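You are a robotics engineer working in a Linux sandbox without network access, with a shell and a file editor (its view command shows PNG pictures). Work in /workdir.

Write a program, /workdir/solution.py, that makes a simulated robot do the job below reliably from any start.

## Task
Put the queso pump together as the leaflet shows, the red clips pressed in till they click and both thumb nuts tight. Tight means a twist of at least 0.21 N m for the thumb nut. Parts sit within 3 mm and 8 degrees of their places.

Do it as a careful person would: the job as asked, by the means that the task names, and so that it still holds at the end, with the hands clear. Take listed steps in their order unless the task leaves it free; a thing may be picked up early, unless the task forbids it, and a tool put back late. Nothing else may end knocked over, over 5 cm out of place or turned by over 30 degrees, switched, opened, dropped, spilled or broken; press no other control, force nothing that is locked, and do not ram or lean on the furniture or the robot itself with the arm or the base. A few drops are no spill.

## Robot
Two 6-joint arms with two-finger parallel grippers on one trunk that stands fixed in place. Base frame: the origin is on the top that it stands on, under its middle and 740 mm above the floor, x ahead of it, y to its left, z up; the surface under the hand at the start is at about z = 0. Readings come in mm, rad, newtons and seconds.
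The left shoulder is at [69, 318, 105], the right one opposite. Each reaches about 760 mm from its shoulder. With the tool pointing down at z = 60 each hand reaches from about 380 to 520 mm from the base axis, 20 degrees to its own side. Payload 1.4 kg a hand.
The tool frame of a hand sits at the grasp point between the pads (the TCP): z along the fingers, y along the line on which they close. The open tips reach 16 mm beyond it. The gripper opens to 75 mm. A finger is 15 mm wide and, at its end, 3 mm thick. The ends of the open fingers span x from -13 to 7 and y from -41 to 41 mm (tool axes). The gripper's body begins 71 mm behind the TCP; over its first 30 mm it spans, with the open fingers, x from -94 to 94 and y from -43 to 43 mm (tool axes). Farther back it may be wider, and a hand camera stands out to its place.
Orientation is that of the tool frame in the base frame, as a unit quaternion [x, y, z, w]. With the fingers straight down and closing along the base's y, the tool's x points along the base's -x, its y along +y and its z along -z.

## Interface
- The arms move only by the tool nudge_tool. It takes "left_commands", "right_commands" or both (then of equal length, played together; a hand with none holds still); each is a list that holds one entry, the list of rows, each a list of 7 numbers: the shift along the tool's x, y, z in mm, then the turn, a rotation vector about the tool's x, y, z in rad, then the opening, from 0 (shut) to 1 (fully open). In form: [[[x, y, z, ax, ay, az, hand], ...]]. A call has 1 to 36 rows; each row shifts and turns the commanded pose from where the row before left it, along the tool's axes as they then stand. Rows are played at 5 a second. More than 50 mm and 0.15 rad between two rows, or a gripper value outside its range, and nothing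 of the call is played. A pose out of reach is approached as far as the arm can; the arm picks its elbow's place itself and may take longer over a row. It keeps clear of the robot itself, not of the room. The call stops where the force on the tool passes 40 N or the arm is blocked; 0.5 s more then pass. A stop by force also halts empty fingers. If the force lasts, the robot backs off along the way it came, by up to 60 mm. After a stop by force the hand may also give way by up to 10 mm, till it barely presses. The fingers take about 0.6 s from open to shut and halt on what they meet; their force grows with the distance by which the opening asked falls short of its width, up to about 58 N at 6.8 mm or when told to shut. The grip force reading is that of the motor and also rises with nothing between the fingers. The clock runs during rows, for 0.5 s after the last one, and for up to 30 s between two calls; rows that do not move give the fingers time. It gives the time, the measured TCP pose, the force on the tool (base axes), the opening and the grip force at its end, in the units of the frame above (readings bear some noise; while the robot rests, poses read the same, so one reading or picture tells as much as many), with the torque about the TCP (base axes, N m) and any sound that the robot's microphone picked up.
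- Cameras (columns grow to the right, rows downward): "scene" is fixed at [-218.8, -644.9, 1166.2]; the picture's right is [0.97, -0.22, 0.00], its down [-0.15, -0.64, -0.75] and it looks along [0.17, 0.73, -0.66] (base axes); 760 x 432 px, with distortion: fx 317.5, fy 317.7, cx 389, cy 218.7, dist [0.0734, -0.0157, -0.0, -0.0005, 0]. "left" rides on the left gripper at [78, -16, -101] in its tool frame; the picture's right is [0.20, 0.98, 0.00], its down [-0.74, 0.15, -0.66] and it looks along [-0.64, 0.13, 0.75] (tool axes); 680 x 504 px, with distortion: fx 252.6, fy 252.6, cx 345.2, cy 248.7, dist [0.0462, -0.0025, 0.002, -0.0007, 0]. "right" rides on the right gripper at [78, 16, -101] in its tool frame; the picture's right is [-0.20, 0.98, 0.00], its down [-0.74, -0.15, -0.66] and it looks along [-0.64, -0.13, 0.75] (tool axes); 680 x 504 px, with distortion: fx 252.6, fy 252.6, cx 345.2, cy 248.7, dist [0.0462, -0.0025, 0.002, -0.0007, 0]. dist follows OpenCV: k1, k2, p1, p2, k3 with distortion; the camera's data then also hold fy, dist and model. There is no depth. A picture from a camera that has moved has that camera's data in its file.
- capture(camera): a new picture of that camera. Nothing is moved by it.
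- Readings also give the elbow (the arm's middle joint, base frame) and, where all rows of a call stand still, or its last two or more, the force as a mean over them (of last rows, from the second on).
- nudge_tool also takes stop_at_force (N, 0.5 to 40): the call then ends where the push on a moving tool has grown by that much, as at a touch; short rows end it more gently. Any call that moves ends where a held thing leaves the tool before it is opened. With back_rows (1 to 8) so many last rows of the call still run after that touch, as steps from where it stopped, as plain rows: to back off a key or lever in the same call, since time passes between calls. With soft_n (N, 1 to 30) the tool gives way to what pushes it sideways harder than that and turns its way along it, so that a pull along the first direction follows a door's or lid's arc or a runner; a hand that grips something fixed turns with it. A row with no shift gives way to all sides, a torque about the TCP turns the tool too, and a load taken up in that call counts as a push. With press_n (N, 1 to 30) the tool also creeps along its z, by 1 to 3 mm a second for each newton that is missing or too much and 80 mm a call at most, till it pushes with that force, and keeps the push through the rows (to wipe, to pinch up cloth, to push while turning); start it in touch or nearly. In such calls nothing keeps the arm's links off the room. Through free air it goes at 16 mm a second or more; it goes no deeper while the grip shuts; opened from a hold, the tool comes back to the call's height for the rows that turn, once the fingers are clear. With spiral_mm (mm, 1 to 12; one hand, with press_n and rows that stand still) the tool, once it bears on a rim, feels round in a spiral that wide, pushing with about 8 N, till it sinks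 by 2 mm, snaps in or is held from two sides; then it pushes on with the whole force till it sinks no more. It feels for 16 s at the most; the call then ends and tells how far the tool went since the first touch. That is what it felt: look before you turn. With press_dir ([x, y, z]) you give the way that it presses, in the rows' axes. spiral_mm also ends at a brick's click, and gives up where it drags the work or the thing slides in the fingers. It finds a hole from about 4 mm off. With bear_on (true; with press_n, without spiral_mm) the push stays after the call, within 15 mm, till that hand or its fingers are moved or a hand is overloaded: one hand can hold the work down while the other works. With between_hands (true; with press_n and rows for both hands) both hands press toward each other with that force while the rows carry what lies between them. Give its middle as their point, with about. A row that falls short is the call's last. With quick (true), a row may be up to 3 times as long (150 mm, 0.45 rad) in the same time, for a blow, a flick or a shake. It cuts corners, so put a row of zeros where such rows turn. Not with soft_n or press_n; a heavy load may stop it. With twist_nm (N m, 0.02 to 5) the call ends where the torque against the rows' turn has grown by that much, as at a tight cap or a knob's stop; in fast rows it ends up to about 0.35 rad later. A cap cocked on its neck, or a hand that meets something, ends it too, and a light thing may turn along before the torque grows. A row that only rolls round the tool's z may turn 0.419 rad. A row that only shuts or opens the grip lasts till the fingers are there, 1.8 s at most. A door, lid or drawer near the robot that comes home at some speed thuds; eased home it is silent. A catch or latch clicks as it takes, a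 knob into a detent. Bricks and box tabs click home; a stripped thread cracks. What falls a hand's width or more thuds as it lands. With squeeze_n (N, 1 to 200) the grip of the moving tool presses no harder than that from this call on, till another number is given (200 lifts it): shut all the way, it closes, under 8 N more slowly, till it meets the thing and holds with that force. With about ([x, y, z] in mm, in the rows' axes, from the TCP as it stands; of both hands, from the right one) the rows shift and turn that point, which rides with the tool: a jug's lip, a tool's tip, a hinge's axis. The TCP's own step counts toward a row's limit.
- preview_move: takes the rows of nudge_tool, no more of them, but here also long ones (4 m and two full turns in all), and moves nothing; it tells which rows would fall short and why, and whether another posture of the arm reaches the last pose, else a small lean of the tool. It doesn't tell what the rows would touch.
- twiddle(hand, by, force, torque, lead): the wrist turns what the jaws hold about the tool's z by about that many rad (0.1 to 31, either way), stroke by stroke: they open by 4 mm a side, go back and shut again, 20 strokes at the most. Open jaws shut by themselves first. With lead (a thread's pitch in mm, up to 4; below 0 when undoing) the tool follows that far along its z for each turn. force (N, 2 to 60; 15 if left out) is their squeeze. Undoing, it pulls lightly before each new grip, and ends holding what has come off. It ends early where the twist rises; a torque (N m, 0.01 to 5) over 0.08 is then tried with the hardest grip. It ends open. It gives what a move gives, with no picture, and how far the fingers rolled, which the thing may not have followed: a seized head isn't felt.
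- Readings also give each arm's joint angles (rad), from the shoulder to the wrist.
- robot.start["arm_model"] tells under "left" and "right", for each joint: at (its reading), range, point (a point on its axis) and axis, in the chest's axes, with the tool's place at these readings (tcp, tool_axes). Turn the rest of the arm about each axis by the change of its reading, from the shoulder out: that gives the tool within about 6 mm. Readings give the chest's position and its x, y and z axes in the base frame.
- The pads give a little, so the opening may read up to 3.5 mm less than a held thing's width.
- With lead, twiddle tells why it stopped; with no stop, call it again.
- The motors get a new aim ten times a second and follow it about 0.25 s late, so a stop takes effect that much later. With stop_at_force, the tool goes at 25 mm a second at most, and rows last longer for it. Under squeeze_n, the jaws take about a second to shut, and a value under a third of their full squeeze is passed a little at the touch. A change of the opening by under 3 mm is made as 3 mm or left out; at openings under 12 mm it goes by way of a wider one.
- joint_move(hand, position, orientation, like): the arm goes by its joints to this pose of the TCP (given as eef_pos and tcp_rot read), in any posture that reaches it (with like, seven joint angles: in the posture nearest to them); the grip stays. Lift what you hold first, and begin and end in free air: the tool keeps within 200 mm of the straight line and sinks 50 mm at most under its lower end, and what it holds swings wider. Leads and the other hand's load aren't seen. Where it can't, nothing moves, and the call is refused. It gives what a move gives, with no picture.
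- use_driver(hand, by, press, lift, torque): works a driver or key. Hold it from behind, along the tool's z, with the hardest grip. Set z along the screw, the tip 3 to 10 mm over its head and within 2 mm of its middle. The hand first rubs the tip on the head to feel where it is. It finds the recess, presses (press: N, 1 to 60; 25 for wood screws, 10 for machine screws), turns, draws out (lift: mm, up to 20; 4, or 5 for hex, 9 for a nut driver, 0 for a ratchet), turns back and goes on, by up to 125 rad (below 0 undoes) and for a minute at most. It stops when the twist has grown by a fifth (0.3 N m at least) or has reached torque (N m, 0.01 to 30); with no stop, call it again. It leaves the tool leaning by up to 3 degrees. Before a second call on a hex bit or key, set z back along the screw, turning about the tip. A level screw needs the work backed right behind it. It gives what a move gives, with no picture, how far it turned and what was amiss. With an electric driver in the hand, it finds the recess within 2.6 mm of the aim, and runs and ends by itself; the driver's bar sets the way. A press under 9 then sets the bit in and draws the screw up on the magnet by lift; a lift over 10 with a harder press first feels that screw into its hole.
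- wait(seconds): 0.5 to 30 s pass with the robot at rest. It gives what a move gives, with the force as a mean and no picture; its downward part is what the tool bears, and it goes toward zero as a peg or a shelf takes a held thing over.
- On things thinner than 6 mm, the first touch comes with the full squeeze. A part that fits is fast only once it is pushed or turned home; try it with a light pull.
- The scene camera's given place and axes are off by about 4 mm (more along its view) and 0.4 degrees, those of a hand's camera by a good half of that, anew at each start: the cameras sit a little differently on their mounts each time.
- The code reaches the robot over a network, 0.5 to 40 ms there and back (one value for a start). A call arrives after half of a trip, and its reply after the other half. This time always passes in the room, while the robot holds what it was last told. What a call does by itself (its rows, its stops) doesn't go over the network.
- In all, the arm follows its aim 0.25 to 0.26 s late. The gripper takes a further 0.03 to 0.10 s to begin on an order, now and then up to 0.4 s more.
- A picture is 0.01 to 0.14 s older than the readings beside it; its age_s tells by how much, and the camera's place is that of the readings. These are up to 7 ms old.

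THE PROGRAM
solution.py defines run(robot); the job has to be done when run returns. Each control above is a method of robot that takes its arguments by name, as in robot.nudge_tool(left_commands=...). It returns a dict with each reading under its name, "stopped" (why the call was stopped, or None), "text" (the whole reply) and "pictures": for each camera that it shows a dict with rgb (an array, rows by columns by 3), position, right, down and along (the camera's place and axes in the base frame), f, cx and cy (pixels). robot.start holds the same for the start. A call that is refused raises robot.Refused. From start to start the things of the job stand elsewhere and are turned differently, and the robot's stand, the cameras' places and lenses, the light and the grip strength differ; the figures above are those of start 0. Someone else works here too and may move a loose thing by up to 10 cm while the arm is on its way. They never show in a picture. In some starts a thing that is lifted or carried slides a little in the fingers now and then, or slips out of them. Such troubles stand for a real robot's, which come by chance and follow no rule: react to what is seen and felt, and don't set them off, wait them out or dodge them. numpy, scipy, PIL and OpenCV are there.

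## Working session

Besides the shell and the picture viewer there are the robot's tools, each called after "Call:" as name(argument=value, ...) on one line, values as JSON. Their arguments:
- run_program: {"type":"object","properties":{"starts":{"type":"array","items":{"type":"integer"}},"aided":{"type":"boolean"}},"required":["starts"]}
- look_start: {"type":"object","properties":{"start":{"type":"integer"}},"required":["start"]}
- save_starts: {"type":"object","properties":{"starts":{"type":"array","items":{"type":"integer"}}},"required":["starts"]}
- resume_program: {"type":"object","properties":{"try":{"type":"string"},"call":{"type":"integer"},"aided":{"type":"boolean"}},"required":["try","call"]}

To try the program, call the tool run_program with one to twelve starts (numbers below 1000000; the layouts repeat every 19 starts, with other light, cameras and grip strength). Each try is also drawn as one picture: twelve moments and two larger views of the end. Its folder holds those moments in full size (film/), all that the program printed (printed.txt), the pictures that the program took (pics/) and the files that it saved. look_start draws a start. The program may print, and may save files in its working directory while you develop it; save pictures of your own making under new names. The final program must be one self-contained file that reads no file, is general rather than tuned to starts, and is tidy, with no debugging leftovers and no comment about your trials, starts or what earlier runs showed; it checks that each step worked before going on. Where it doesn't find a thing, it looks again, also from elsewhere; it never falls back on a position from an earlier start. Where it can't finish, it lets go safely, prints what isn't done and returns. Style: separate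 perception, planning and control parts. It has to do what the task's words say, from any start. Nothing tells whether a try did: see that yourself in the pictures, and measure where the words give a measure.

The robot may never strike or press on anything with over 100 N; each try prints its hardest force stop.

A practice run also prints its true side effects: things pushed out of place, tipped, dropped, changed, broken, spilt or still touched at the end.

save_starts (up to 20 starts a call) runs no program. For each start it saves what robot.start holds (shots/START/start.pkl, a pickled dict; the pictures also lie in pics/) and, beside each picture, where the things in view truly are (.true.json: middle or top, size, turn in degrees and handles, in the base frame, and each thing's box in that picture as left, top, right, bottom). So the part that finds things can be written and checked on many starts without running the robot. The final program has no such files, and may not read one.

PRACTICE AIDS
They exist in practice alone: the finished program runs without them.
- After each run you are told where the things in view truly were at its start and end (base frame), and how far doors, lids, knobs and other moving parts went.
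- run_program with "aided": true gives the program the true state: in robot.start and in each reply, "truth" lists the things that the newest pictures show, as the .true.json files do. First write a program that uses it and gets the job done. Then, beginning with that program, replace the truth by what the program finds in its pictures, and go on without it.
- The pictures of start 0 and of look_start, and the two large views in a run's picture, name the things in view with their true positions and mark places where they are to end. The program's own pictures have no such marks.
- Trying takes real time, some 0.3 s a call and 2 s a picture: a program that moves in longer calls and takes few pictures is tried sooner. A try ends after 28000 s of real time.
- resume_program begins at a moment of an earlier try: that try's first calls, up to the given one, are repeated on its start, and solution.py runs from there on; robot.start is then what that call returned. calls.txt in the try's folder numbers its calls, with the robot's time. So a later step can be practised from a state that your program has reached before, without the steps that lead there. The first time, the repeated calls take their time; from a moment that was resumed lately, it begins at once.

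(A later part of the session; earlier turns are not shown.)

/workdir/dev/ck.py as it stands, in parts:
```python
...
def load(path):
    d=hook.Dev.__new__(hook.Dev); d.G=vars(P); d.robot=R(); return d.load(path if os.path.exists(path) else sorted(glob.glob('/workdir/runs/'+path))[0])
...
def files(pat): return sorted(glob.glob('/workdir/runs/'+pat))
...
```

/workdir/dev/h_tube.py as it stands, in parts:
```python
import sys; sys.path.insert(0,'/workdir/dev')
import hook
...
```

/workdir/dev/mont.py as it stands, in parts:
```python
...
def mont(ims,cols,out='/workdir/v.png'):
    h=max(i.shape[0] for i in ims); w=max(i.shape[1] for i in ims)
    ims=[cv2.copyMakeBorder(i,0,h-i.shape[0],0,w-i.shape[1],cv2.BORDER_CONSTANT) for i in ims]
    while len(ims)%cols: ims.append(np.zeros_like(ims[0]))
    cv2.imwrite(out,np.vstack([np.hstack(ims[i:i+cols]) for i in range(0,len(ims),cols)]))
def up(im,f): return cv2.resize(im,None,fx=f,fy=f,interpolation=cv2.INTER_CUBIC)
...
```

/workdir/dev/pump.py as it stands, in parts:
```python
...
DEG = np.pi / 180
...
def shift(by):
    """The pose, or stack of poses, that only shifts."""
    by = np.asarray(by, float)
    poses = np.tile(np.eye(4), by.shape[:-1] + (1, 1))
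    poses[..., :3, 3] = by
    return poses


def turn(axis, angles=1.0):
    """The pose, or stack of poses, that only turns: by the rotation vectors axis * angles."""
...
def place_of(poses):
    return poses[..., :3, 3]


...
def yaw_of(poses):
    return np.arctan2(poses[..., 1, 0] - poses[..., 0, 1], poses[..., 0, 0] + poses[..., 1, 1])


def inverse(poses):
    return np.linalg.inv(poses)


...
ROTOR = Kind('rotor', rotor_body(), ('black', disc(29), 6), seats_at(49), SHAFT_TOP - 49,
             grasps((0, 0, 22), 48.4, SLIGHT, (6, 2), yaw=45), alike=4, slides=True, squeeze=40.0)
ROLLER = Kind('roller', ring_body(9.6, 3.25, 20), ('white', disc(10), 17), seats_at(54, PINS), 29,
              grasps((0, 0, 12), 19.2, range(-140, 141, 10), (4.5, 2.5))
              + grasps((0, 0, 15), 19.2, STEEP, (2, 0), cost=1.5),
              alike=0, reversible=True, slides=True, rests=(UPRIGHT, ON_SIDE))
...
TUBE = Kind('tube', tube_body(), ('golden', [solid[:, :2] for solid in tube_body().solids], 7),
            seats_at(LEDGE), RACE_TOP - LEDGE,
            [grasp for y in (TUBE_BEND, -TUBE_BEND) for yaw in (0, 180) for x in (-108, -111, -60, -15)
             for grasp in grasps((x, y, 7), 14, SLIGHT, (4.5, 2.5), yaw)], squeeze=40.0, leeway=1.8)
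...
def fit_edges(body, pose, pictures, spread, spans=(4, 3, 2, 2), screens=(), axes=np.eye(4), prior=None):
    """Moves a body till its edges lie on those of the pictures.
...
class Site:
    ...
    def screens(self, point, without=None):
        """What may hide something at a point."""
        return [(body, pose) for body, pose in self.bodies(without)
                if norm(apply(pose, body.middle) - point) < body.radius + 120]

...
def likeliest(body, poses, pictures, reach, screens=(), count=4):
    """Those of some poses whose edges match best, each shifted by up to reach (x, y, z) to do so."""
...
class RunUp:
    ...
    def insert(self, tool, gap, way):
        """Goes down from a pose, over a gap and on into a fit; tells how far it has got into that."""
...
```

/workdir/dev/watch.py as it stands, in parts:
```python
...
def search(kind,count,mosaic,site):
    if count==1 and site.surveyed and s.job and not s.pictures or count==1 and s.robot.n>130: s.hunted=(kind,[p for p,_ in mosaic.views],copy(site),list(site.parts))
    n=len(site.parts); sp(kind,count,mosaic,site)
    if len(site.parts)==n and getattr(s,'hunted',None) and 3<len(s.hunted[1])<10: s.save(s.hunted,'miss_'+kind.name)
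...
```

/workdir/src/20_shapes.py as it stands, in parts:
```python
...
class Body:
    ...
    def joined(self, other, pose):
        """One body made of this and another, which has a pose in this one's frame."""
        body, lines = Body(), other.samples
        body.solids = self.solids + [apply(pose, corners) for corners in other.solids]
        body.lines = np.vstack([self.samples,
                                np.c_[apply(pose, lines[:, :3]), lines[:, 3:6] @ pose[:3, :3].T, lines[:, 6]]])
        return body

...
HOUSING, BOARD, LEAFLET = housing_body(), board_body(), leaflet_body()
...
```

View /workdir/v.png

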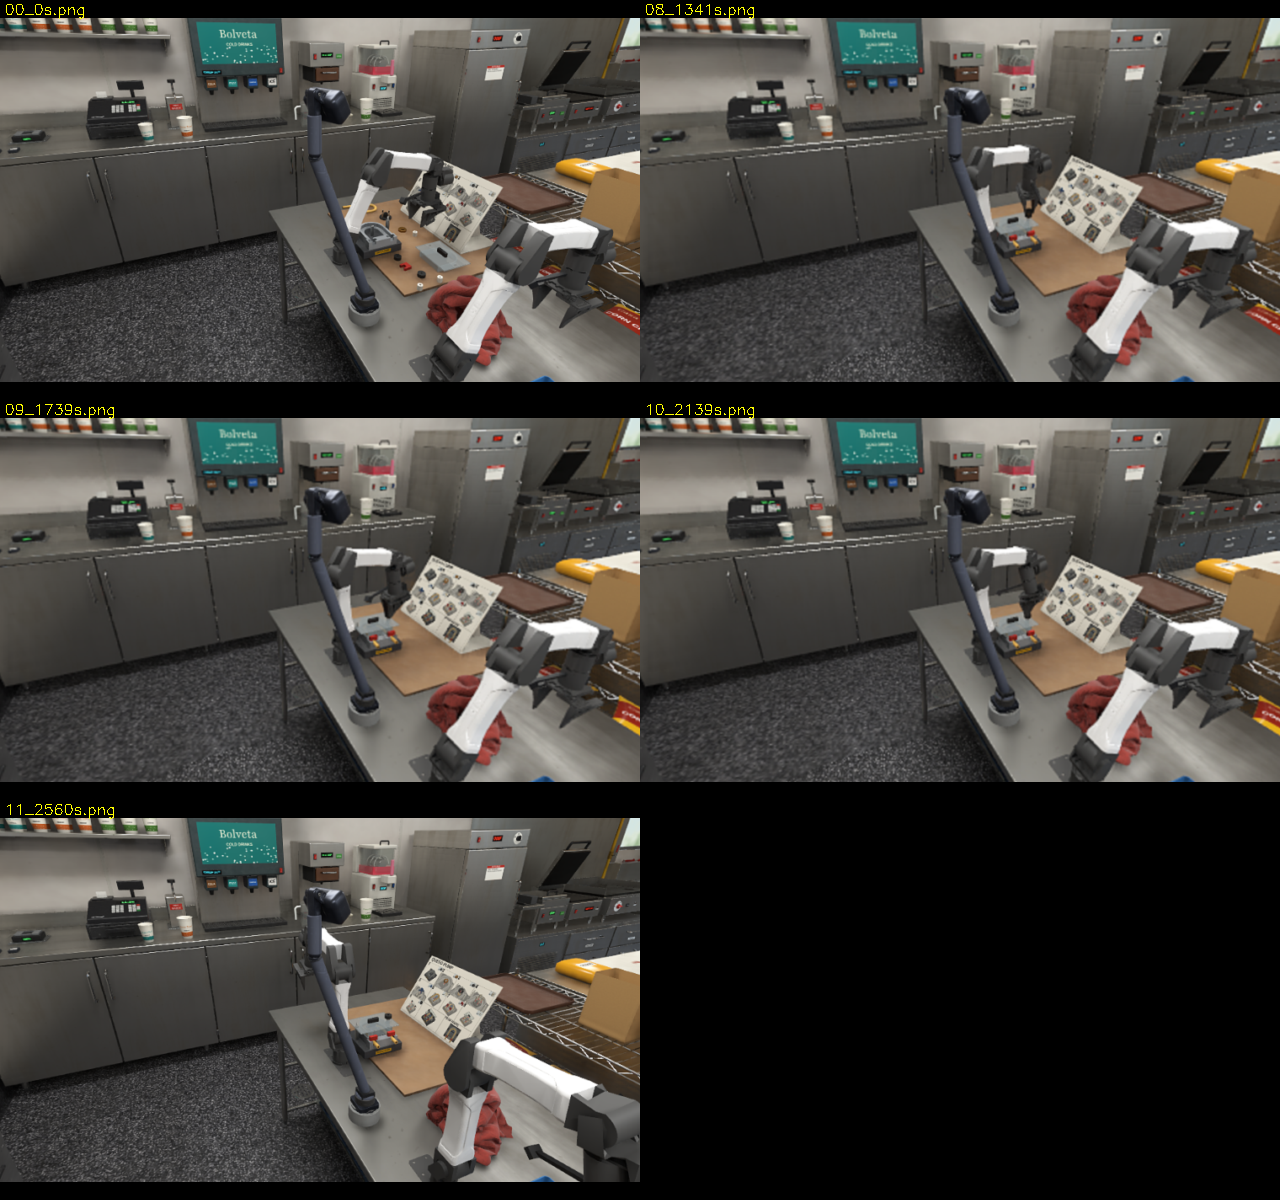

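```bash
cd /workdir && grep -c thud runs/03[124]*/log.txt | grep -v ":0"; grep -H thud runs/03[124]*/log.txt | cut -c1-110; python3 - <<'E'
import sys,cv2,glob; sys.path.insert(0,'/workdir/dev')
from mont import *
ims=[]
for run in ('034_start264','032_start245','033_start251'):
    fs=sorted(glob.glob(f'/workdir/runs/{run}/film/*.png'))
    for f in [fs[i] for i in (0,3,5,7,8,9,10,11)]:
        im=up(cv2.imread(f)[230:370,540:640],1.6); cv2.putText(im,f.split('/')[-1][3:-4],(4,14),0,.5,(0,255,255)); ims.append(im)
mont(ims,8)
E
```

```text
runs/032_start244/log.txt:1
runs/034_start264/log.txt:2
runs/032_start244/log.txt:[86 186s]   reply stopped in row 10 (left hand): the held thing left the tool; the c
runs/034_start264/log.txt:[951 1736s]   reply None {'heard': 'thud'}
runs/034_start264/log.txt:[952 1739s]   reply None {'heard': 'thud, thud'}
```

View /workdir/v.png

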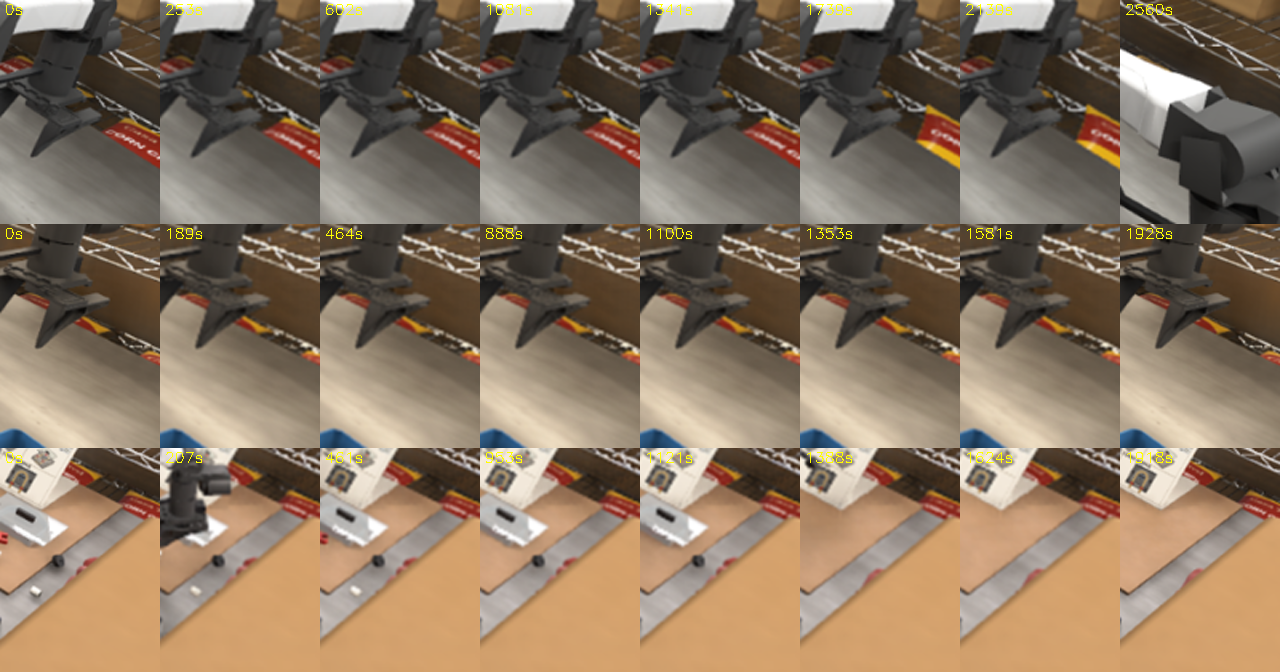

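```bash
cd /workdir && ls runs/034_start262 | grep ck_ | head -24 | tr '\n' ' '; cat > dev/t_x.py <<'E'
from ck import *
import re
def rel(site,pose): 
    T=inverse(site.housing)@pose; return f'{place_of(T)[:2].round(1)} {((yaw_of(T)/DEG+45)%90-45):.1f}'
for run in ('034_start262','034_start239','034_start240','034_start266','034_start238','032_start231'):
    print(run)
    for f in files(run+'/ck_*_seat_roller.pkl'):
        part,seat,pictures,site=load(f)
        rotor=next(p for p in site.parts if p.kind is ROTOR)
        rollers=[p for p in site.parts if p.kind is ROLLER and p.seat is not None]
        body=ROTOR.body
        for p in rollers: body=body.joined(ROLLER.body,inverse(ROTOR.seats[0])@ROLLER.seats[p.seat])
        base=site.housing@ROTOR.seats[0]
        scr=[(HOUSING,site.housing)]
        starts=likeliest(body,base@turn(Z,np.arange(-8,9,2)*DEG),pictures,(0,0,0),scr,2)
        fits=[fit_edges(body,s,pictures,(0.004,0.004,0.1,0.7,0.7,0.3),(3,2,2),scr,prior=base) for s in starts]
        b=max(fits,key=lambda f:f.support)
        print('  ',f.split('ck_')[1][:4],len(rollers),len(pictures),'believed',rel(site,rotor.pose),'joined',rel(site,b.pose),f'{b.support:.2f}/{b.length:.0f}')
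E
cd dev && OMP_NUM_THREADS=1 python3 t_x.py; sed -n 45,75p ../src/20_shapes.py; grep -n -A16 "def rotor_body" ../src/20_shapes.py
```

```text
ck_0038_survey.pkl ck_0047_picked_bush.pkl ck_0069_bush.pkl ck_0069_seat_bush.pkl ck_0076_picked_rotor.pkl ck_0097_rotor.pkl ck_0097_seat_rotor.pkl ck_0104_picked_roller.pkl ck_0122_roller.pkl ck_0122_seat_roller.pkl ck_0133_picked_roller.pkl ck_0157_roller.pkl ck_0157_seat_roller.pkl ck_0168_picked_roller.pkl ck_0186_roller.pkl ck_0186_seat_roller.pkl ck_0198_picked_roller.pkl ck_0214_picked_roller.pkl ck_0237_seat_roller.pkl ck_0241_seat_roller.pkl ck_0272_miss_roller.pkl ck_0279_miss_roller.pkl ck_0314_miss_roller.pkl ck_0321_miss_roller.pkl 034_start262
   0122 1 2 believed [0.5 0.2] 0.2 joined [ 0.7 -0.4] 0.9 0.76/1684
   0157 2 2 believed [0.  0.1] 2.2 joined [0.4 0.6] 0.6 0.67/2751
   0186 3 2 believed [-0.1 -0.5] 0.4 joined [ 0.5 -0.7] 5.2 0.76/2295
   0237 4 2 believed [ 0.9 -0.7] 0.3 joined [-0.1  0.8] 3.6 0.60/2411
   0241 4 4 believed [ 0.9 -0.7] 0.3 joined [-0.1 -0.2] 3.5 0.60/5920
034_start239
   0126 1 2 believed [0.4 0.1] 0.6 joined [-0.5  0.1] 0.8 0.69/2216
   0157 2 2 believed [-0.  0.] 0.0 joined [ 0.4 -0.1] -5.0 0.68/1904
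   0192 3 2 believed [-0.3  0.3] -4.8 joined [ 0.5 -0.1] -5.2 0.65/2359
   0237 4 2 believed [-0.1  0.2] -5.0 joined [-0.2 -0.3] 0.2 0.69/2801
   0241 4 4 believed [-0.1  0.2] -5.0 joined [ 0.2 -0.4] 0.2 0.65/5553
   0283 4 2 believed [ 0.1 -0.2] -7.4 joined [ 0.2 -0.3] 5.0 0.56/2480
   0288 4 4 believed [ 0.1 -0.2] -7.4 joined [0.7 0.2] 5.0 0.54/5339
034_start240
   0177 1 2 believed [ 0.8 -0.7] 0.3 joined [ 0.3 -0.5] 1.5 0.56/1921
   0213 2 2 believed [-0.1 -0.1] 1.4 joined [0.5 0.4] -1.4 0.47/2691
   0291 3 2 believed [1.  0.4] 0.4 joined [-0.3  0.5] -2.2 0.57/2432
   0357 4 2 believed [0.3 0. ] -3.7 joined [ 0.9 -0.1] -3.6 0.71/2847
034_start266
   0130 1 2 believed [0.2 0.5] -0.1 joined [-0.6  0.5] -0.6 0.79/1762
   0157 2 2 believed [-0.   0.2] 0.3 joined [1.  0.8] 0.9 0.74/2637
   0182 3 2 believed [ 0.  -0.4] 1.3 joined [-0.1  0.5] -2.7 0.78/2235
   0241 4 2 believed [-0.6 -0.2] 0.6 joined [0.2 0.7] 4.5 0.77/2634
034_start238
   0147 1 2 believed [0.5 0.3] -0.7 joined [ 0.8 -0.3] -1.3 0.78/2164
   0180 2 2 believed [ 0.  -0.1] -0.8 joined [-0.3  0. ] -0.6 0.67/2682
   0214 3 2 believed [-0.7 -0.3] -0.3 joined [0.1 0.4] 4.1 0.75/2309
   0250 4 2 believed [ 0.2 -0.2] 4.9 joined [0.1 0.6] 4.3 0.73/2878
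032_start231
   0140 1 2 believed [0.6 0.3] -0.5 joined [0.6 1. ] -2.2 0.79/1772
   0172 2 2 believed [ 0.3 -0.4] -2.9 joined [ 0.6 -0.7] 3.0 0.74/2136
   0217 3 2 believed [-0.1 -0.1] 2.3 joined [1.  0.9] 3.1 0.69/3021
   0284 4 2 believed [ 0.  -0.3] 3.3 joined [0.1 0.7] 0.6 0.70/2948
        for corner in corners:
            self.line((*corner, z0), (*corner, z1))

    def cylinder(self, radius, z0, z1, centre=(0, 0), bore=None):
        self.block(ring(radius, around(12 if radius < 9 else 20), centre), z0, z1)
        self.line((*centre, z0), (*centre, z1), radius)
        for z in (z0, z1):
            self.arc(radius, z, centre)
            if bore:
                self.arc(bore, z, centre)

    def joined(self, other, pose):
        """One body made of this and another, which has a pose in this one's frame."""
        body, lines = Body(), other.samples
        body.solids = self.solids + [apply(pose, corners) for corners in other.solids]
        body.lines = np.vstack([self.samples,
                                np.c_[apply(pose, lines[:, :3]), lines[:, 3:6] @ pose[:3, :3].T, lines[:, 6]]])
        return body

    @cached_property
    def corners(self):
        return np.vstack(self.solids)

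    @cached_property
    def middle(self):
        return (self.corners.min(0) + self.corners.max(0)) / 2

    @cached_property
    def radius(self):
        return norm(self.corners - self.middle, axis=1).max()

183:def rotor_body():
184-    body = Body(spacing=2.2)
185-    body.cylinder(29, 0, 5)
186-    body.cylinder(10.3, 5, 25)
187-    body.outline(rectangle(-5.3, 5.3, -5.3, 5.3), 25)
188-    for pin in PINS:
189-        body.block(ring(3, around(8), pin), 5, 32)
190-        body.line((*pin, 5), (*pin, 31), 3)
191-        body.arc(1.6, 33.6, pin)
192-    return body
193-
194-
195-def retainer_body():
196-    body = Body(spacing=2.0)
197-    body.cylinder(11.5, 0, 20)
198-    body.outline(rectangle(-5.3, 5.3, -5.3, 5.3), 20)
199-    for pin in PINS:
```

```bash
cd /workdir && cat > /tmp/st.py <<'E'
import re,glob,collections,numpy as np
rows=collections.defaultdict(list); zs=collections.defaultdict(list); lat=collections.defaultdict(list)
for f in sorted(glob.glob('runs/03[124]_*/log.txt')):
    kind=None; w=[]; last=None; ups=[]
    for l in open(f):
        m=re.search(r'\] choose (\w+)',l)
        if m: kind=m.group(1)
        if '] places' in l: w=[]; ups=[]; last=None
        m=re.search(r'wiggle \((\d)',l)
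        if m: w.append(int(m.group(1)))
        m=re.search(r'run \((.*?)\) tip miss \[(.*?)\]',l)
        if m:
            v=np.array(m.group(2).split(),float)
            if m.group(1)=='': ups.append(v[2]); zs[len(ups)].append((v[2],f[5:17],kind))
            else: last=v
        out='stick' if 'it sticks' in l else 'seat%.1f'%float(l.split('at seat')[1].split()[1]) if 'at seat' in l and last is not None else None
        if out:
            if w: rows[kind].append((f[5:8]+f[14:17],''.join(map(str,w)),out,None if last is None else round(float(np.hypot(*last[:2])),1)))
            elif last is not None: lat[kind].append(np.hypot(*last[:2]))
            w=[]; last=None
for k,v in rows.items(): print(k,[r for r in v if r[0]!='034264'])
for k,v in lat.items(): print('lateral, no wiggle',k,len(v),np.round(np.percentile(v,[50,95,100]),1))
for n in (1,2,3): 
    v=[x for x in zs[n] if x[1]!='034_start264']; print(n,len(v),np.round(np.percentile([x[0] for x in v],[50,95,99]),1),sorted(v,reverse=True)[:5])
E
python3 /tmp/st.py
```

```text
bush [('031214', '33', 'seat0.9', 0.8), ('031219', '357', 'stick', 0.9), ('031220', '35357', 'stick', 0.6), ('031221', '3', 'seat0.9', 0.7), ('031225', '3357', 'stick', 1.4), ('031228', '3', 'seat0.8', 1.3), ('032231', '35357', 'seat0.9', 0.9), ('032234', '357', 'stick', 1.0), ('032244', '357', 'stick', 1.5), ('032244', '357', 'stick', 1.6), ('034238', '357', 'stick', 0.8)]
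nut [('031214', '3', 'seat0.9', 2.3), ('031222', '3', 'seat0.9', 2.2), ('032235', '35', 'seat0.9', 2.9), ('032248', '35', 'seat0.9', 0.2), ('034241', '3', 'seat0.9', 2.3)]
roller [('031216', '35', 'seat0.9', 1.0), ('031219', '3', 'seat0.9', 2.0), ('031221', '3', 'seat0.8', 1.3), ('031223', '353', 'seat0.8', 2.9), ('031225', '3', 'seat0.9', 2.0), ('031227', '3', 'seat0.9', 1.2), ('032231', '35', 'seat0.9', 1.7), ('032231', '3', 'seat0.9', 0.9), ('032233', '357357', 'stick', 5.7), ('032233', '357', 'seat0.8', 0.5), ('032233', '3', 'seat0.9', 1.6), ('032233', '35', 'seat0.8', 2.3), ('032244', '3357', 'seat0.9', 2.7), ('032245', '357', 'seat0.9', 0.2), ('032248', '3', 'seat0.9', 2.2), ('032248', '357353', 'seat0.9', 4.4), ('032249', '3357357', 'seat0.9', 1.8), ('034238', '35', 'seat0.9', 0.4), ('034238', '35', 'seat0.9', 1.0), ('034239', '357', 'stick', 1.8), ('034239', '357', 'seat0.2', 7.9), ('034240', '3', 'seat0.9', 1.5), ('034240', '357', 'stick', 1.3), ('034240', '357', 'stick', 3.1), ('034240', '3', 'seat0.9', 2.2), ('034262', '357', 'seat0.2', 6.2), ('034263', '357', 'seat0.9', 1.1), ('034267', '3', 'seat0.8', 2.9), ('034267', '35', 'seat0.9', 0.9)]
tube [('031219', '3', 'seat0.9', 1.1), ('031221', '3', 'seat0.9', 2.0), ('031228', '357', 'stick', 1.2), ('034263', '3', 'seat0.8', 0.8)]
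clip [('031219', '3', 'seat0.8', 1.3), ('031221', '35', 'seat0.9', 1.2), ('031227', '357357', 'stick', 3.5), ('031227', '357357', 'stick', 1.8), ('031227', '3', 'seat0.8', 2.8), ('031227', '35', 'seat0.9', 0.7), ('031228', '357', 'stick', 1.6), ('031228', '357', 'seat0.8', 0.4), ('031230', '3', 'seat0.8', 0.8), ('032231', '357', 'seat0.9', 0.4), ('032233', '35', 'seat0.8', 1.0), ('032235', '357', 'stick', 1.8), ('032235', '357', 'seat0.8', 1.3), ('032236', '357', 'stick', 0.6), ('032236', '357', 'stick', 0.9), ('032236', '35', 'seat0.8', 1.7), ('032236', '357', 'seat0.8', 1.0), ('032237', '3', 'seat0.8', 0.6), ('032237', '35', 'seat0.9', 0.4), ('032244', '3', 'seat0.8', 1.5), ('032249', '357', 'seat0.8', 0.5), ('034238', '357357', 'stick', 3.4), ('034241', '35', 'seat0.8', 1.1), ('034242', '35', 'seat0.8', 0.4), ('034263', '3', 'seat0.8', 1.4), ('034263', '35', 'seat0.9', 2.5), ('034265', '35', 'seat0.9', 0.6), ('034266', '357', 'stick', 1.1), ('034266', '357357', 'stick', 3.8), ('034268', '357357', 'stick', 5.3)]
cover [('031219', '3', 'seat0.8', 1.3), ('032236', '3', 'seat0.7', 0.6), ('034238', '35', 'seat0.7', 1.6), ('034241', '353', 'seat0.6', 2.7), ('034263', '357', 'stick', 0.7), ('034263', '3', 'seat0.8', 3.6)]
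rotor [('032236', '357357', 'stick', 0.3), ('032236', '357357', 'stick', 0.2), ('032236', '357357', 'stick', 0.1)]
lateral, no wiggle bush 30 [0.8 1.6 2.4]
lateral, no wiggle rotor 35 [0.7 1.8 2.3]
lateral, no wiggle roller 115 [1.2 2.2 3. ]
lateral, no wiggle retainer 32 [0.7 1.2 1.6]
lateral, no wiggle tube 31 [1.1 1.8 2.1]
lateral, no wiggle clip 42 [0.9 2.1 2.6]
lateral, no wiggle cover 25 [0.8 1.6 1.8]
lateral, no wiggle nut 54 [1.  1.9 2.1]
1 445 [-1.1  0.5  1.1] [(np.float64(2.0), '034_start240', 'roller'), (np.float64(1.6), '034_start267', 'roller'), (np.float64(1.5), '032_start245', 'roller'), (np.float64(1.2), '034_start268', 'roller'), (np.float64(1.1), '032_start234', 'clip')]
2 374 [0.  1.5 2.1] [(np.float64(2.5), '032_start244', 'bush'), (np.float64(2.4), '032_start234', 'bush'), (np.float64(2.2), '034_start266', 'roller'), (np.float64(2.2), '032_start232', 'roller'), (np.float64(2.1), '034_start263', 'tube')]
3 201 [0.  1.7 2.2] [(np.float64(3.9), '031_start214', 'bush'), (np.float64(3.2), '031_start216', 'roller'), (np.float64(2.2), '032_start235', 'roller'), (np.float64(2.1), '031_start221', 'clip'), (np.float64(2.0), '031_start225', 'roller')]
```

```bash
cd /workdir && sed -n 126,182p src/20_shapes.py; cat > dev/t_x.py <<'E'
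from ck import *
truth={'263':-3.2,'264':-2.2,'265':-1.2,'266':0.8,'267':-2.2,'268':-3.6,'238':.5,'240':-2.2,'241':-1.2,'242':-3.2}
for f in files('03[24]_*/ck_*_seat_tube.pkl'):
    part,seat,pictures,site=load(f); n=f.split('start')[1][:3]
    scr=site.screens(part.middle,part)
    out=[]
    for x in (-3,-1.5,0,1.5):
        fit=fit_edges(TUBE.body,seat@shift(x*X),pictures,(0.03,0.03,0.06,0.7,0.7,1.5),(4,3,2,2),scr)
        out.append((fit.support,place_of(inverse(seat)@fit.pose)[0]))
    print(f.split('/')[-2],len(pictures),truth.get(n),' '.join(f'{s:.2f}:{x:+.1f}' for s,x in out),'-> %+.1f'%max(out)[1])
E
cd dev && OMP_NUM_THREADS=1 python3 t_x.py; cd ..; sed -n 1,175p src/70_control.py | grep -n -A26 "def follow"
```

```text
# The housing's frame lies at the foot of the shaft, with x toward the round end of the race.
FLOOR, LEDGE, RACE_TOP, SHAFT_TOP, POST_TOP, STUD_TOP = 40.0, 58.0, 74.0, 89.3, 98.0, 116.0
CAVITY, RACE_INSIDE, RACE_OUTSIDE = 32.3, 47.65, 56.2
TUBE_BEND, TUBE_LEG = 39.5, 117.5
SLOT_X, POST_Y = -78.0, 72.0
PINS = rectangle(-15, 15, -15, 15)
BOARD_TOP = 12.0
LEAFLET_ON_BOARD = shift((74.5, 0, BOARD_TOP))


def housing_body():
    body = Body(spacing=3.0)
    front, back, width = -92.15, -63.8, 62.1
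    slot0, slot1, channel0, channel1, notch0, notch1 = -84.45, -71.65, 31.85, 47.2, 23.1, 55.9
    body.block(rectangle(-95, 71, -85.5, 85.5), 0, FLOOR - 1.5)
    body.block(rectangle(-93.5, 69.5, -84, 84), 0, FLOOR)
    body.block(rectangle(front, back, -width, width), FLOOR, LEDGE)
    bend = np.linspace(-np.pi / 2, np.pi / 2, 11)
    for inner, outer, top in ((CAVITY, RACE_OUTSIDE, LEDGE), (RACE_INSIDE, RACE_OUTSIDE, RACE_TOP)):
        for angles in zip(bend, bend[1:]):
            body.block(np.vstack([ring(inner + 0.3, angles), ring(outer, angles)]), FLOOR, top)
        for side in (1, -1):
            body.block(rectangle(back - 1, 1, side * inner, side * outer), FLOOR, top)
    body.block(rectangle(front, back, -notch0, notch0), LEDGE - 1, RACE_TOP)
    for x0, x1 in ((front, slot0), (slot1, back)):
        body.block(rectangle(x0, x1, -channel0, channel0), LEDGE - 1, RACE_TOP)
        for side in (1, -1):
            body.block(rectangle(x0, x1, side * channel1, side * width), LEDGE - 1, RACE_TOP)
    for side in (1, -1):
        mirror = np.array([1, side])
        body.block(rectangle(front, back, notch1, width) * mirror, LEDGE - 1, RACE_TOP)
        wall = [(0, RACE_OUTSIDE), (back, RACE_OUTSIDE), (back, width), (front, width),
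                (front, channel1), (slot0, channel1), (slot0, notch1), (slot1, notch1),
                (slot1, RACE_INSIDE), (0, RACE_INSIDE)]
        island = [(front, 0), (front, channel0), (slot0, channel0), (slot0, notch0), (slot1, notch0),
                  (slot1, channel0), (back, channel0), (back, 0)]
        body.outline(wall * mirror, RACE_TOP, closed=False)
        body.outline(island * mirror, RACE_TOP, closed=False)
        body.line((back, side * CAVITY, LEDGE), (0, side * CAVITY, LEDGE))
        body.line((front, side * channel0, LEDGE), (front, side * channel1, LEDGE))
        for x in (front, back):
            body.line((x, side * width, FLOOR), (x, side * width, RACE_TOP))
        body.cylinder(8, FLOOR, POST_TOP, (0, side * POST_Y))
        body.cylinder(2.55, POST_TOP, STUD_TOP, (0, side * POST_Y))
    for radius, z in ((RACE_OUTSIDE, RACE_TOP), (RACE_INSIDE, RACE_TOP), (CAVITY, LEDGE)):
        body.arc(radius, z, span=np.pi)
    body.prism(rectangle(-5, 5, -5, 5), FLOOR, SHAFT_TOP - 3)
    body.prism(rectangle(-3.5, 3.5, -3.5, 3.5), SHAFT_TOP - 0.8, SHAFT_TOP)
    return body


def ring_body(radius, bore, height):
    body = Body(spacing=1.8)
    body.cylinder(radius, 0, height, bore=bore)
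    return body


032_start231 2 None 0.74:-2.9 0.83:-1.1 0.82:-1.0 0.79:+0.3 -> -1.1
032_start232 2 None 0.71:-2.3 0.81:-0.7 0.87:+0.0 0.84:+1.0 -> +0.0
032_start233 2 None 0.65:-3.9 0.64:-1.8 0.74:+0.0 0.73:+0.0 -> +0.0
032_start234 2 None 0.73:-2.3 0.73:-1.4 0.90:+0.3 0.89:+0.4 -> +0.3
032_start235 2 None 0.65:-1.9 0.74:+0.1 0.82:+0.9 0.82:+1.0 -> +0.9
032_start236 2 None 0.62:-2.3 0.70:+0.0 0.81:+0.9 0.81:+1.0 -> +1.0
032_start237 2 None 0.66:-2.5 0.83:+0.2 0.85:+0.7 0.84:+0.8 -> +0.7
032_start244 2 None 0.67:-2.5 0.67:-1.4 0.89:+0.0 0.73:+1.2 -> +0.0
032_start245 2 None 0.64:-2.7 0.70:-0.7 0.83:+0.5 0.83:+0.5 -> +0.5
032_start248 2 None 0.79:-1.5 0.88:+0.2 0.89:+0.3 0.88:+0.4 -> +0.3
032_start249 2 None 0.77:-1.9 0.89:-0.7 0.89:-0.7 0.82:+0.6 -> -0.7
034_start238 2 0.5 0.90:-2.7 0.90:-2.6 0.78:-1.0 0.71:+0.7 -> -2.6
034_start238 4 0.5 0.91:-2.8 0.91:-2.8 0.86:-2.0 0.79:+0.3 -> -2.8
034_start238 2 0.5 0.54:-2.9 0.59:-0.7 0.65:+0.3 0.68:+0.1 -> +0.1
034_start240 2 -2.2 0.89:-1.6 0.88:-1.5 0.85:-1.5 0.70:+1.5 -> -1.6
034_start241 2 -1.2 0.77:-3.2 0.76:-3.1 0.71:-2.2 0.69:-0.7 -> -3.2
034_start241 4 -1.2 0.80:-3.2 0.79:-3.2 0.67:-1.2 0.67:-0.2 -> -3.2
034_start241 2 -1.2 0.81:-3.3 0.80:-3.1 0.73:-1.1 0.57:+1.8 -> -3.3
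034_start242 2 -3.2 0.80:-3.2 0.80:-3.1 0.70:-1.5 0.65:+0.1 -> -3.2
034_start263 2 -3.2 0.93:-2.8 0.78:-1.9 0.78:-0.1 0.74:+1.2 -> -2.8
034_start264 2 -2.2 0.86:-1.9 0.87:-1.8 0.73:-0.8 0.72:+0.1 -> -1.8
034_start265 2 -1.2 0.85:-2.5 0.91:-1.1 0.90:-1.0 0.74:+1.0 -> -1.1
034_start266 2 0.8 0.88:-3.0 0.86:-2.7 0.86:-2.6 0.70:+1.1 -> -3.0
034_start266 4 0.8 0.82:-2.3 0.83:-1.9 0.76:+0.2 0.72:+1.5 -> -1.9
034_start267 2 -2.2 0.77:-1.9 0.76:-1.8 0.71:-1.6 0.61:+1.2 -> -1.9
034_start268 2 -3.6 0.84:-2.6 0.84:-2.4 0.66:-0.3 0.64:+1.3 -> -2.6
034_start268 4 -3.6 0.79:-3.9 0.67:-2.0 0.61:-0.2 0.61:+0.7 -> -3.9
116:    def follow(self, path, speed=1.0, rest=0):
117-        """Goes along a path, easing in and out; speed is a share of the greatest."""
118-        path = between(np.vstack([self.aim, path]), 0.03)
119-        if len(path) > 1:
120-            tools = link_frames(path)[6]
121-            steps = inverse(tools[:-1]) @ tools[1:]
122-            rows = np.max([norm(place_of(steps), axis=1) / 42, norm(turn_of(steps), axis=1) / 0.125,
123-                           np.abs(np.diff(path, axis=0)).max(1) / 0.17], axis=0) / speed
124-            lengths = np.r_[0, np.cumsum(rows)]
125-            count = np.arange(1, int(lengths[-1]) + 4)
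126-            paces = np.minimum(np.minimum(count, count[::-1]) / 3, 1)
127-            path = along(path, lengths, np.cumsum(paces) / paces.sum() * lengths[-1])
128-        self.play(path, rest=rest)
129-
130-    def back_off(self, trail, trouble):
131-        """After a stop the command is unknown: sets it anew, and goes back a little along a trail."""
132-        if trouble != 'fell short':
133-            rise = link_frames(self.motors)[6][2, :3] * 6
134-            self.send([[*map(float, rise), 0, 0, 0, self.opening / FULL_OPENING]] * 3)
135-        self.anchor()
136-        reached = np.abs(trail - self.joints).max(1).argmin()
137-        if trouble == 'fell short' and reached:
138-            commands = self.commands_for(trail[reached - 1::-1][:5])
139-            self.send(self.rows_to(commands)[:self.MOST_ROWS])
140-            self.anchor()
141-
142-    def command_outright(self, command):
```

```bash
cd /workdir && wc -l src/*.py && cat build.py && cat src/25_parts.py
```

```text
    57 src/00_head.py
    92 src/10_geometry.py
   300 src/20_shapes.py
   144 src/25_parts.py
   129 src/30_kinematics.py
   254 src/40_picture.py
   146 src/42_housing.py
   132 src/44_site.py
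   202 src/46_parts.py
   100 src/48_tracking.py
   233 src/50_terrain.py
   184 src/55_grasping.py
    93 src/56_pushing.py
    62 src/58_views.py
   175 src/70_control.py
   161 src/75_touch.py
   106 src/80_crew.py
   148 src/82_finding.py
   272 src/85_handling.py
   109 src/90_job.py
  3099 total
"""joins src/*.py into one program; with a name, appends that development hook"""
import glob,sys
code='\n\n'.join(open(f).read().rstrip()+'\n' for f in sorted(glob.glob('/workdir/src/[0-9]*.py')))
open('/workdir/dev/pump.py','w').write(code)
if len(sys.argv)>1:
    if sys.argv[1]=='final': open('/workdir/solution.py','w').write(code)
    else: open('/workdir/solution.py','w').write("import os\nos.environ['OMP_NUM_THREADS']='1'\n"+code+'\n\n'+open(f'/workdir/dev/{sys.argv[1]}.py').read())
# ----------------------------------------------------------------------------------------------
# The pump's parts: how each can lie, where it is held and where it goes
# ----------------------------------------------------------------------------------------------

DOWN = turn(Y, np.pi)


@dataclass(eq=False)
class Grasp:
    """A pose of the tool in a part's frame, the width held, and how unwelcome the grasp is."""
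    pose: np.ndarray
    width: float
    cost: float = 0.0
    mounting_cost: float = 0.0       # on top of that, for putting the part in with it


def grasps(spot, width, leans, beyond, yaw=0.0, roll=0.0, cost=0.0, mounting_cost=0.0):
    """Grasps whose fingers close on a spot along y, turned by yaw and roll, and lean about that line.

    The fingertips reach past the spot by one of the lengths in beyond, the first being best.
    """
    return [Grasp(shift(spot) @ turn(Z, yaw * DEG) @ turn(X, roll * DEG) @ turn(Y, lean * DEG)
                  @ DOWN @ shift(reach * Z - FINGERTIP), width, cost + 0.3 * rank, mounting_cost)
            for lean in leans for rank, reach in enumerate(beyond)]


@dataclass(eq=False)
class Kind:
    """A kind of part.  Its frame lies at the middle of its underside as it is put in."""
    name: str
    body: Body
    mark: tuple                      # a colour, the outlines that have it from above, their height
    seats: np.ndarray                # its poses in the housing's frame
    entry: float                     # how far above its seat it first meets what guides it
    grasps: list
    alike: int = 1                   # in how many turns about its z it is the same; 0: in all
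    reversible: bool = False         # whether it may go in either way up
    slides: bool = False             # whether it goes home by its own weight
    rests: tuple = (np.eye(4),)      # the ways in which it can lie on a level top
    twins: tuple = ()                # turns about its middle after which it looks much the same
    squeeze: float = 30.0
    plain: float = 0.55              # the share of its edges that must show for it to count as seen
    leeway: float = 2.8              # how far aside of its seat it may show; less if nothing centres it

    @cached_property
    def symmetries(self):
        turns = turn(Z, around(self.alike or 24))
        over = shift(self.body.middle) @ turn(Y, np.pi) @ shift(-self.body.middle)
        return np.vstack([turns, over @ turns]) if self.reversible else turns

    @cached_property
    def skin(self):
        return self.body.skin(6.0)

    @property
    def large(self):
        return self.body.radius > 60

    def laid(self, turns, centre, height):
        """Poses with these turns, the part's middle over a centre and its lowest point at a height."""
        poses = turns @ shift(-self.body.middle)
        lowest = apply(poses, self.body.corners)[..., 2].min(-1)
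        return shift(np.multiply.outer(height - lowest, Z) + (*centre[:2], 0)) @ poses

    def lying(self, step):
        """All the turns in which the part can rest, a step of yaw apart."""
        turns = []
        for rest in self.rests:
            alike = self.alike if abs(rest[2, 2]) > 0.5 else 2 if self.reversible else 1
            turns.append(turn(Z, np.arange(0, 2 * np.pi / alike - 1e-6, step) if alike else np.zeros(1)) @ rest)
        return np.vstack(turns)

    def tumbled(self, step):
        """Turns that cover every way in which the part may lean, about a step apart."""
        steepest = np.pi / 2 if self.reversible else np.pi if len(self.rests) > 1 else np.pi / 3
        spins = turn(Z, np.arange(0, 2 * np.pi / self.alike - 1e-6, step) if self.alike else np.zeros(1))
        return np.vstack([turn(Z, way) @ turn(Y, lean) @ spins for lean in np.arange(step, steepest + 0.1, step)
                          for way in around(round(2 * np.pi * np.sin(lean) / step))])

    def rests_flat(self, pose):
        if self.alike:
            return any(abs(pose[2, :3] @ rest[2, :3]) > 0.999 for rest in self.rests)
        upness = np.abs([rest[2, 2] for rest in self.rests])
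        return any(np.abs(abs(pose[2, 2]) - upness) < np.where(upness < 0.5, 0.031, 0.001))

    def lowest(self, pose):
        """The middle of the end that points down."""
        return 2 * self.body.middle * Z * (pose[2, 2] < 0)

    def nearest_alike(self, pose, other):
        """Of the poses that are the same as one for this part, that which is turned most like another."""
        poses = pose @ self.symmetries
        pose = poses[np.sum(poses[:, :3, :3] * other[:3, :3], axis=(1, 2)).argmax()]
        return pose if self.alike else pose @ turn(Z, yaw_of(inverse(pose) @ other))

    def tidied(self, pose):
        """The same pose, with a round part spun so that its y is level."""
        if self.alike or abs(pose[2, 2]) > 0.9995:
            return pose
        return pose @ turn(Z, np.arctan2(-pose[2, 1], -pose[2, 0]))


def seats_at(height, places=((0, 0),)):
    return shift(lifted(places, height))


def disc(radius):
    return [ring(radius, around(16))]


UPRIGHT, ON_SIDE, UPSIDE_DOWN = np.eye(4), turn(Y, np.pi / 2), turn(Y, np.pi)
SLIGHT, STEEP, ALL_ROUND = range(-40, 41, 10), range(-50, 51, 10), range(-180, 180, 10)

BUSH = Kind('bush', ring_body(17.75, 8.3, 9), ('golden', disc(17), 9), seats_at(FLOOR), SHAFT_TOP - FLOOR,
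            grasps((0, 0, 4.5), 35, SLIGHT, (2.5, 1, -0.5, -2)), alike=0, reversible=True, slides=True)
ROTOR = Kind('rotor', rotor_body(), ('black', disc(29), 6), seats_at(49), SHAFT_TOP - 49,
             grasps((0, 0, 22), 48.4, SLIGHT, (6, 2), yaw=45), alike=4, slides=True, squeeze=40.0)
ROLLER = Kind('roller', ring_body(9.6, 3.25, 20), ('white', disc(10), 17), seats_at(54, PINS), 29,
              grasps((0, 0, 12), 19.2, range(-140, 141, 10), (4.5, 2.5))
              + grasps((0, 0, 15), 19.2, STEEP, (2, 0), cost=1.5),
              alike=0, reversible=True, slides=True, rests=(UPRIGHT, ON_SIDE))
RETAINER = Kind('retainer', retainer_body(), ('blue', disc(20), 8), seats_at(74), SHAFT_TOP - 74,
                [grasp for yaw in range(0, 90, 15) for grasp in grasps((0, 0, 15), 23, SLIGHT, (4,), yaw)], alike=4)
TUBE = Kind('tube', tube_body(), ('golden', [solid[:, :2] for solid in tube_body().solids], 7),
            seats_at(LEDGE), RACE_TOP - LEDGE,
            [grasp for y in (TUBE_BEND, -TUBE_BEND) for yaw in (0, 180) for x in (-108, -111, -60, -15)
             for grasp in grasps((x, y, 7), 14, SLIGHT, (4.5, 2.5), yaw)], squeeze=40.0, leeway=1.8)
CLIP = Kind('clip', clip_body(), ('red', disc(16), 10),
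            seats_at(LEDGE, [(SLOT_X, TUBE_BEND), (SLOT_X, -TUBE_BEND)]), RACE_TOP - LEDGE,
            grasps((0, 0, 24), 32, ALL_ROUND, (3, 1, -1, -2.5), mounting_cost=8)
            + grasps((0, 0, 27), 12, ALL_ROUND, (5,), yaw=90)
            + [grasp for roll in (90, -90)
               for grasp in grasps((0, 0, 16.5), 33, range(40, 141, 10), (3, 1, -1), roll=roll)],
            alike=2, rests=(UPRIGHT, ON_SIDE, UPSIDE_DOWN, turn(X, np.pi / 2)), twins=tuple(turn(X, around(4)[1:])))
COVER = Kind('cover', cover_body(), ('black', [rectangle(-6, 6, -23, 23)], 38), seats_at(RACE_TOP), STUD_TOP - POST_TOP,
             [grasp for yaw, width in ((0, 46.8), (90, 10.8), (180, 46.8), (270, 10.8))
              for grasp in grasps((0, 0, 38), width, range(-30, 31, 10), (5,), yaw)], squeeze=45.0, plain=0.5)
NUT = Kind('nut', nut_body(), ('black or golden', disc(15), 14),
           seats_at(POST_TOP + 4, [(0, POST_Y), (0, -POST_Y)]), STUD_TOP - POST_TOP - 4,
           grasps((0, 0, 11.5), 29.5, ALL_ROUND, (4.5, 2.5)) + grasps((0, 0, 13.5), 29.5, STEEP, (2, 0), cost=1.5),
           alike=0, rests=(UPRIGHT, ON_SIDE, UPSIDE_DOWN), twins=(UPSIDE_DOWN,))
THREAD, PITCH = 6.5, 1.0             # a nut slips over the rest of its stud
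STEPS = (BUSH, ROTOR, ROLLER, RETAINER, TUBE, CLIP, COVER, NUT)
AFTER_TUBE = STEPS[STEPS.index(TUBE) + 1:]
```

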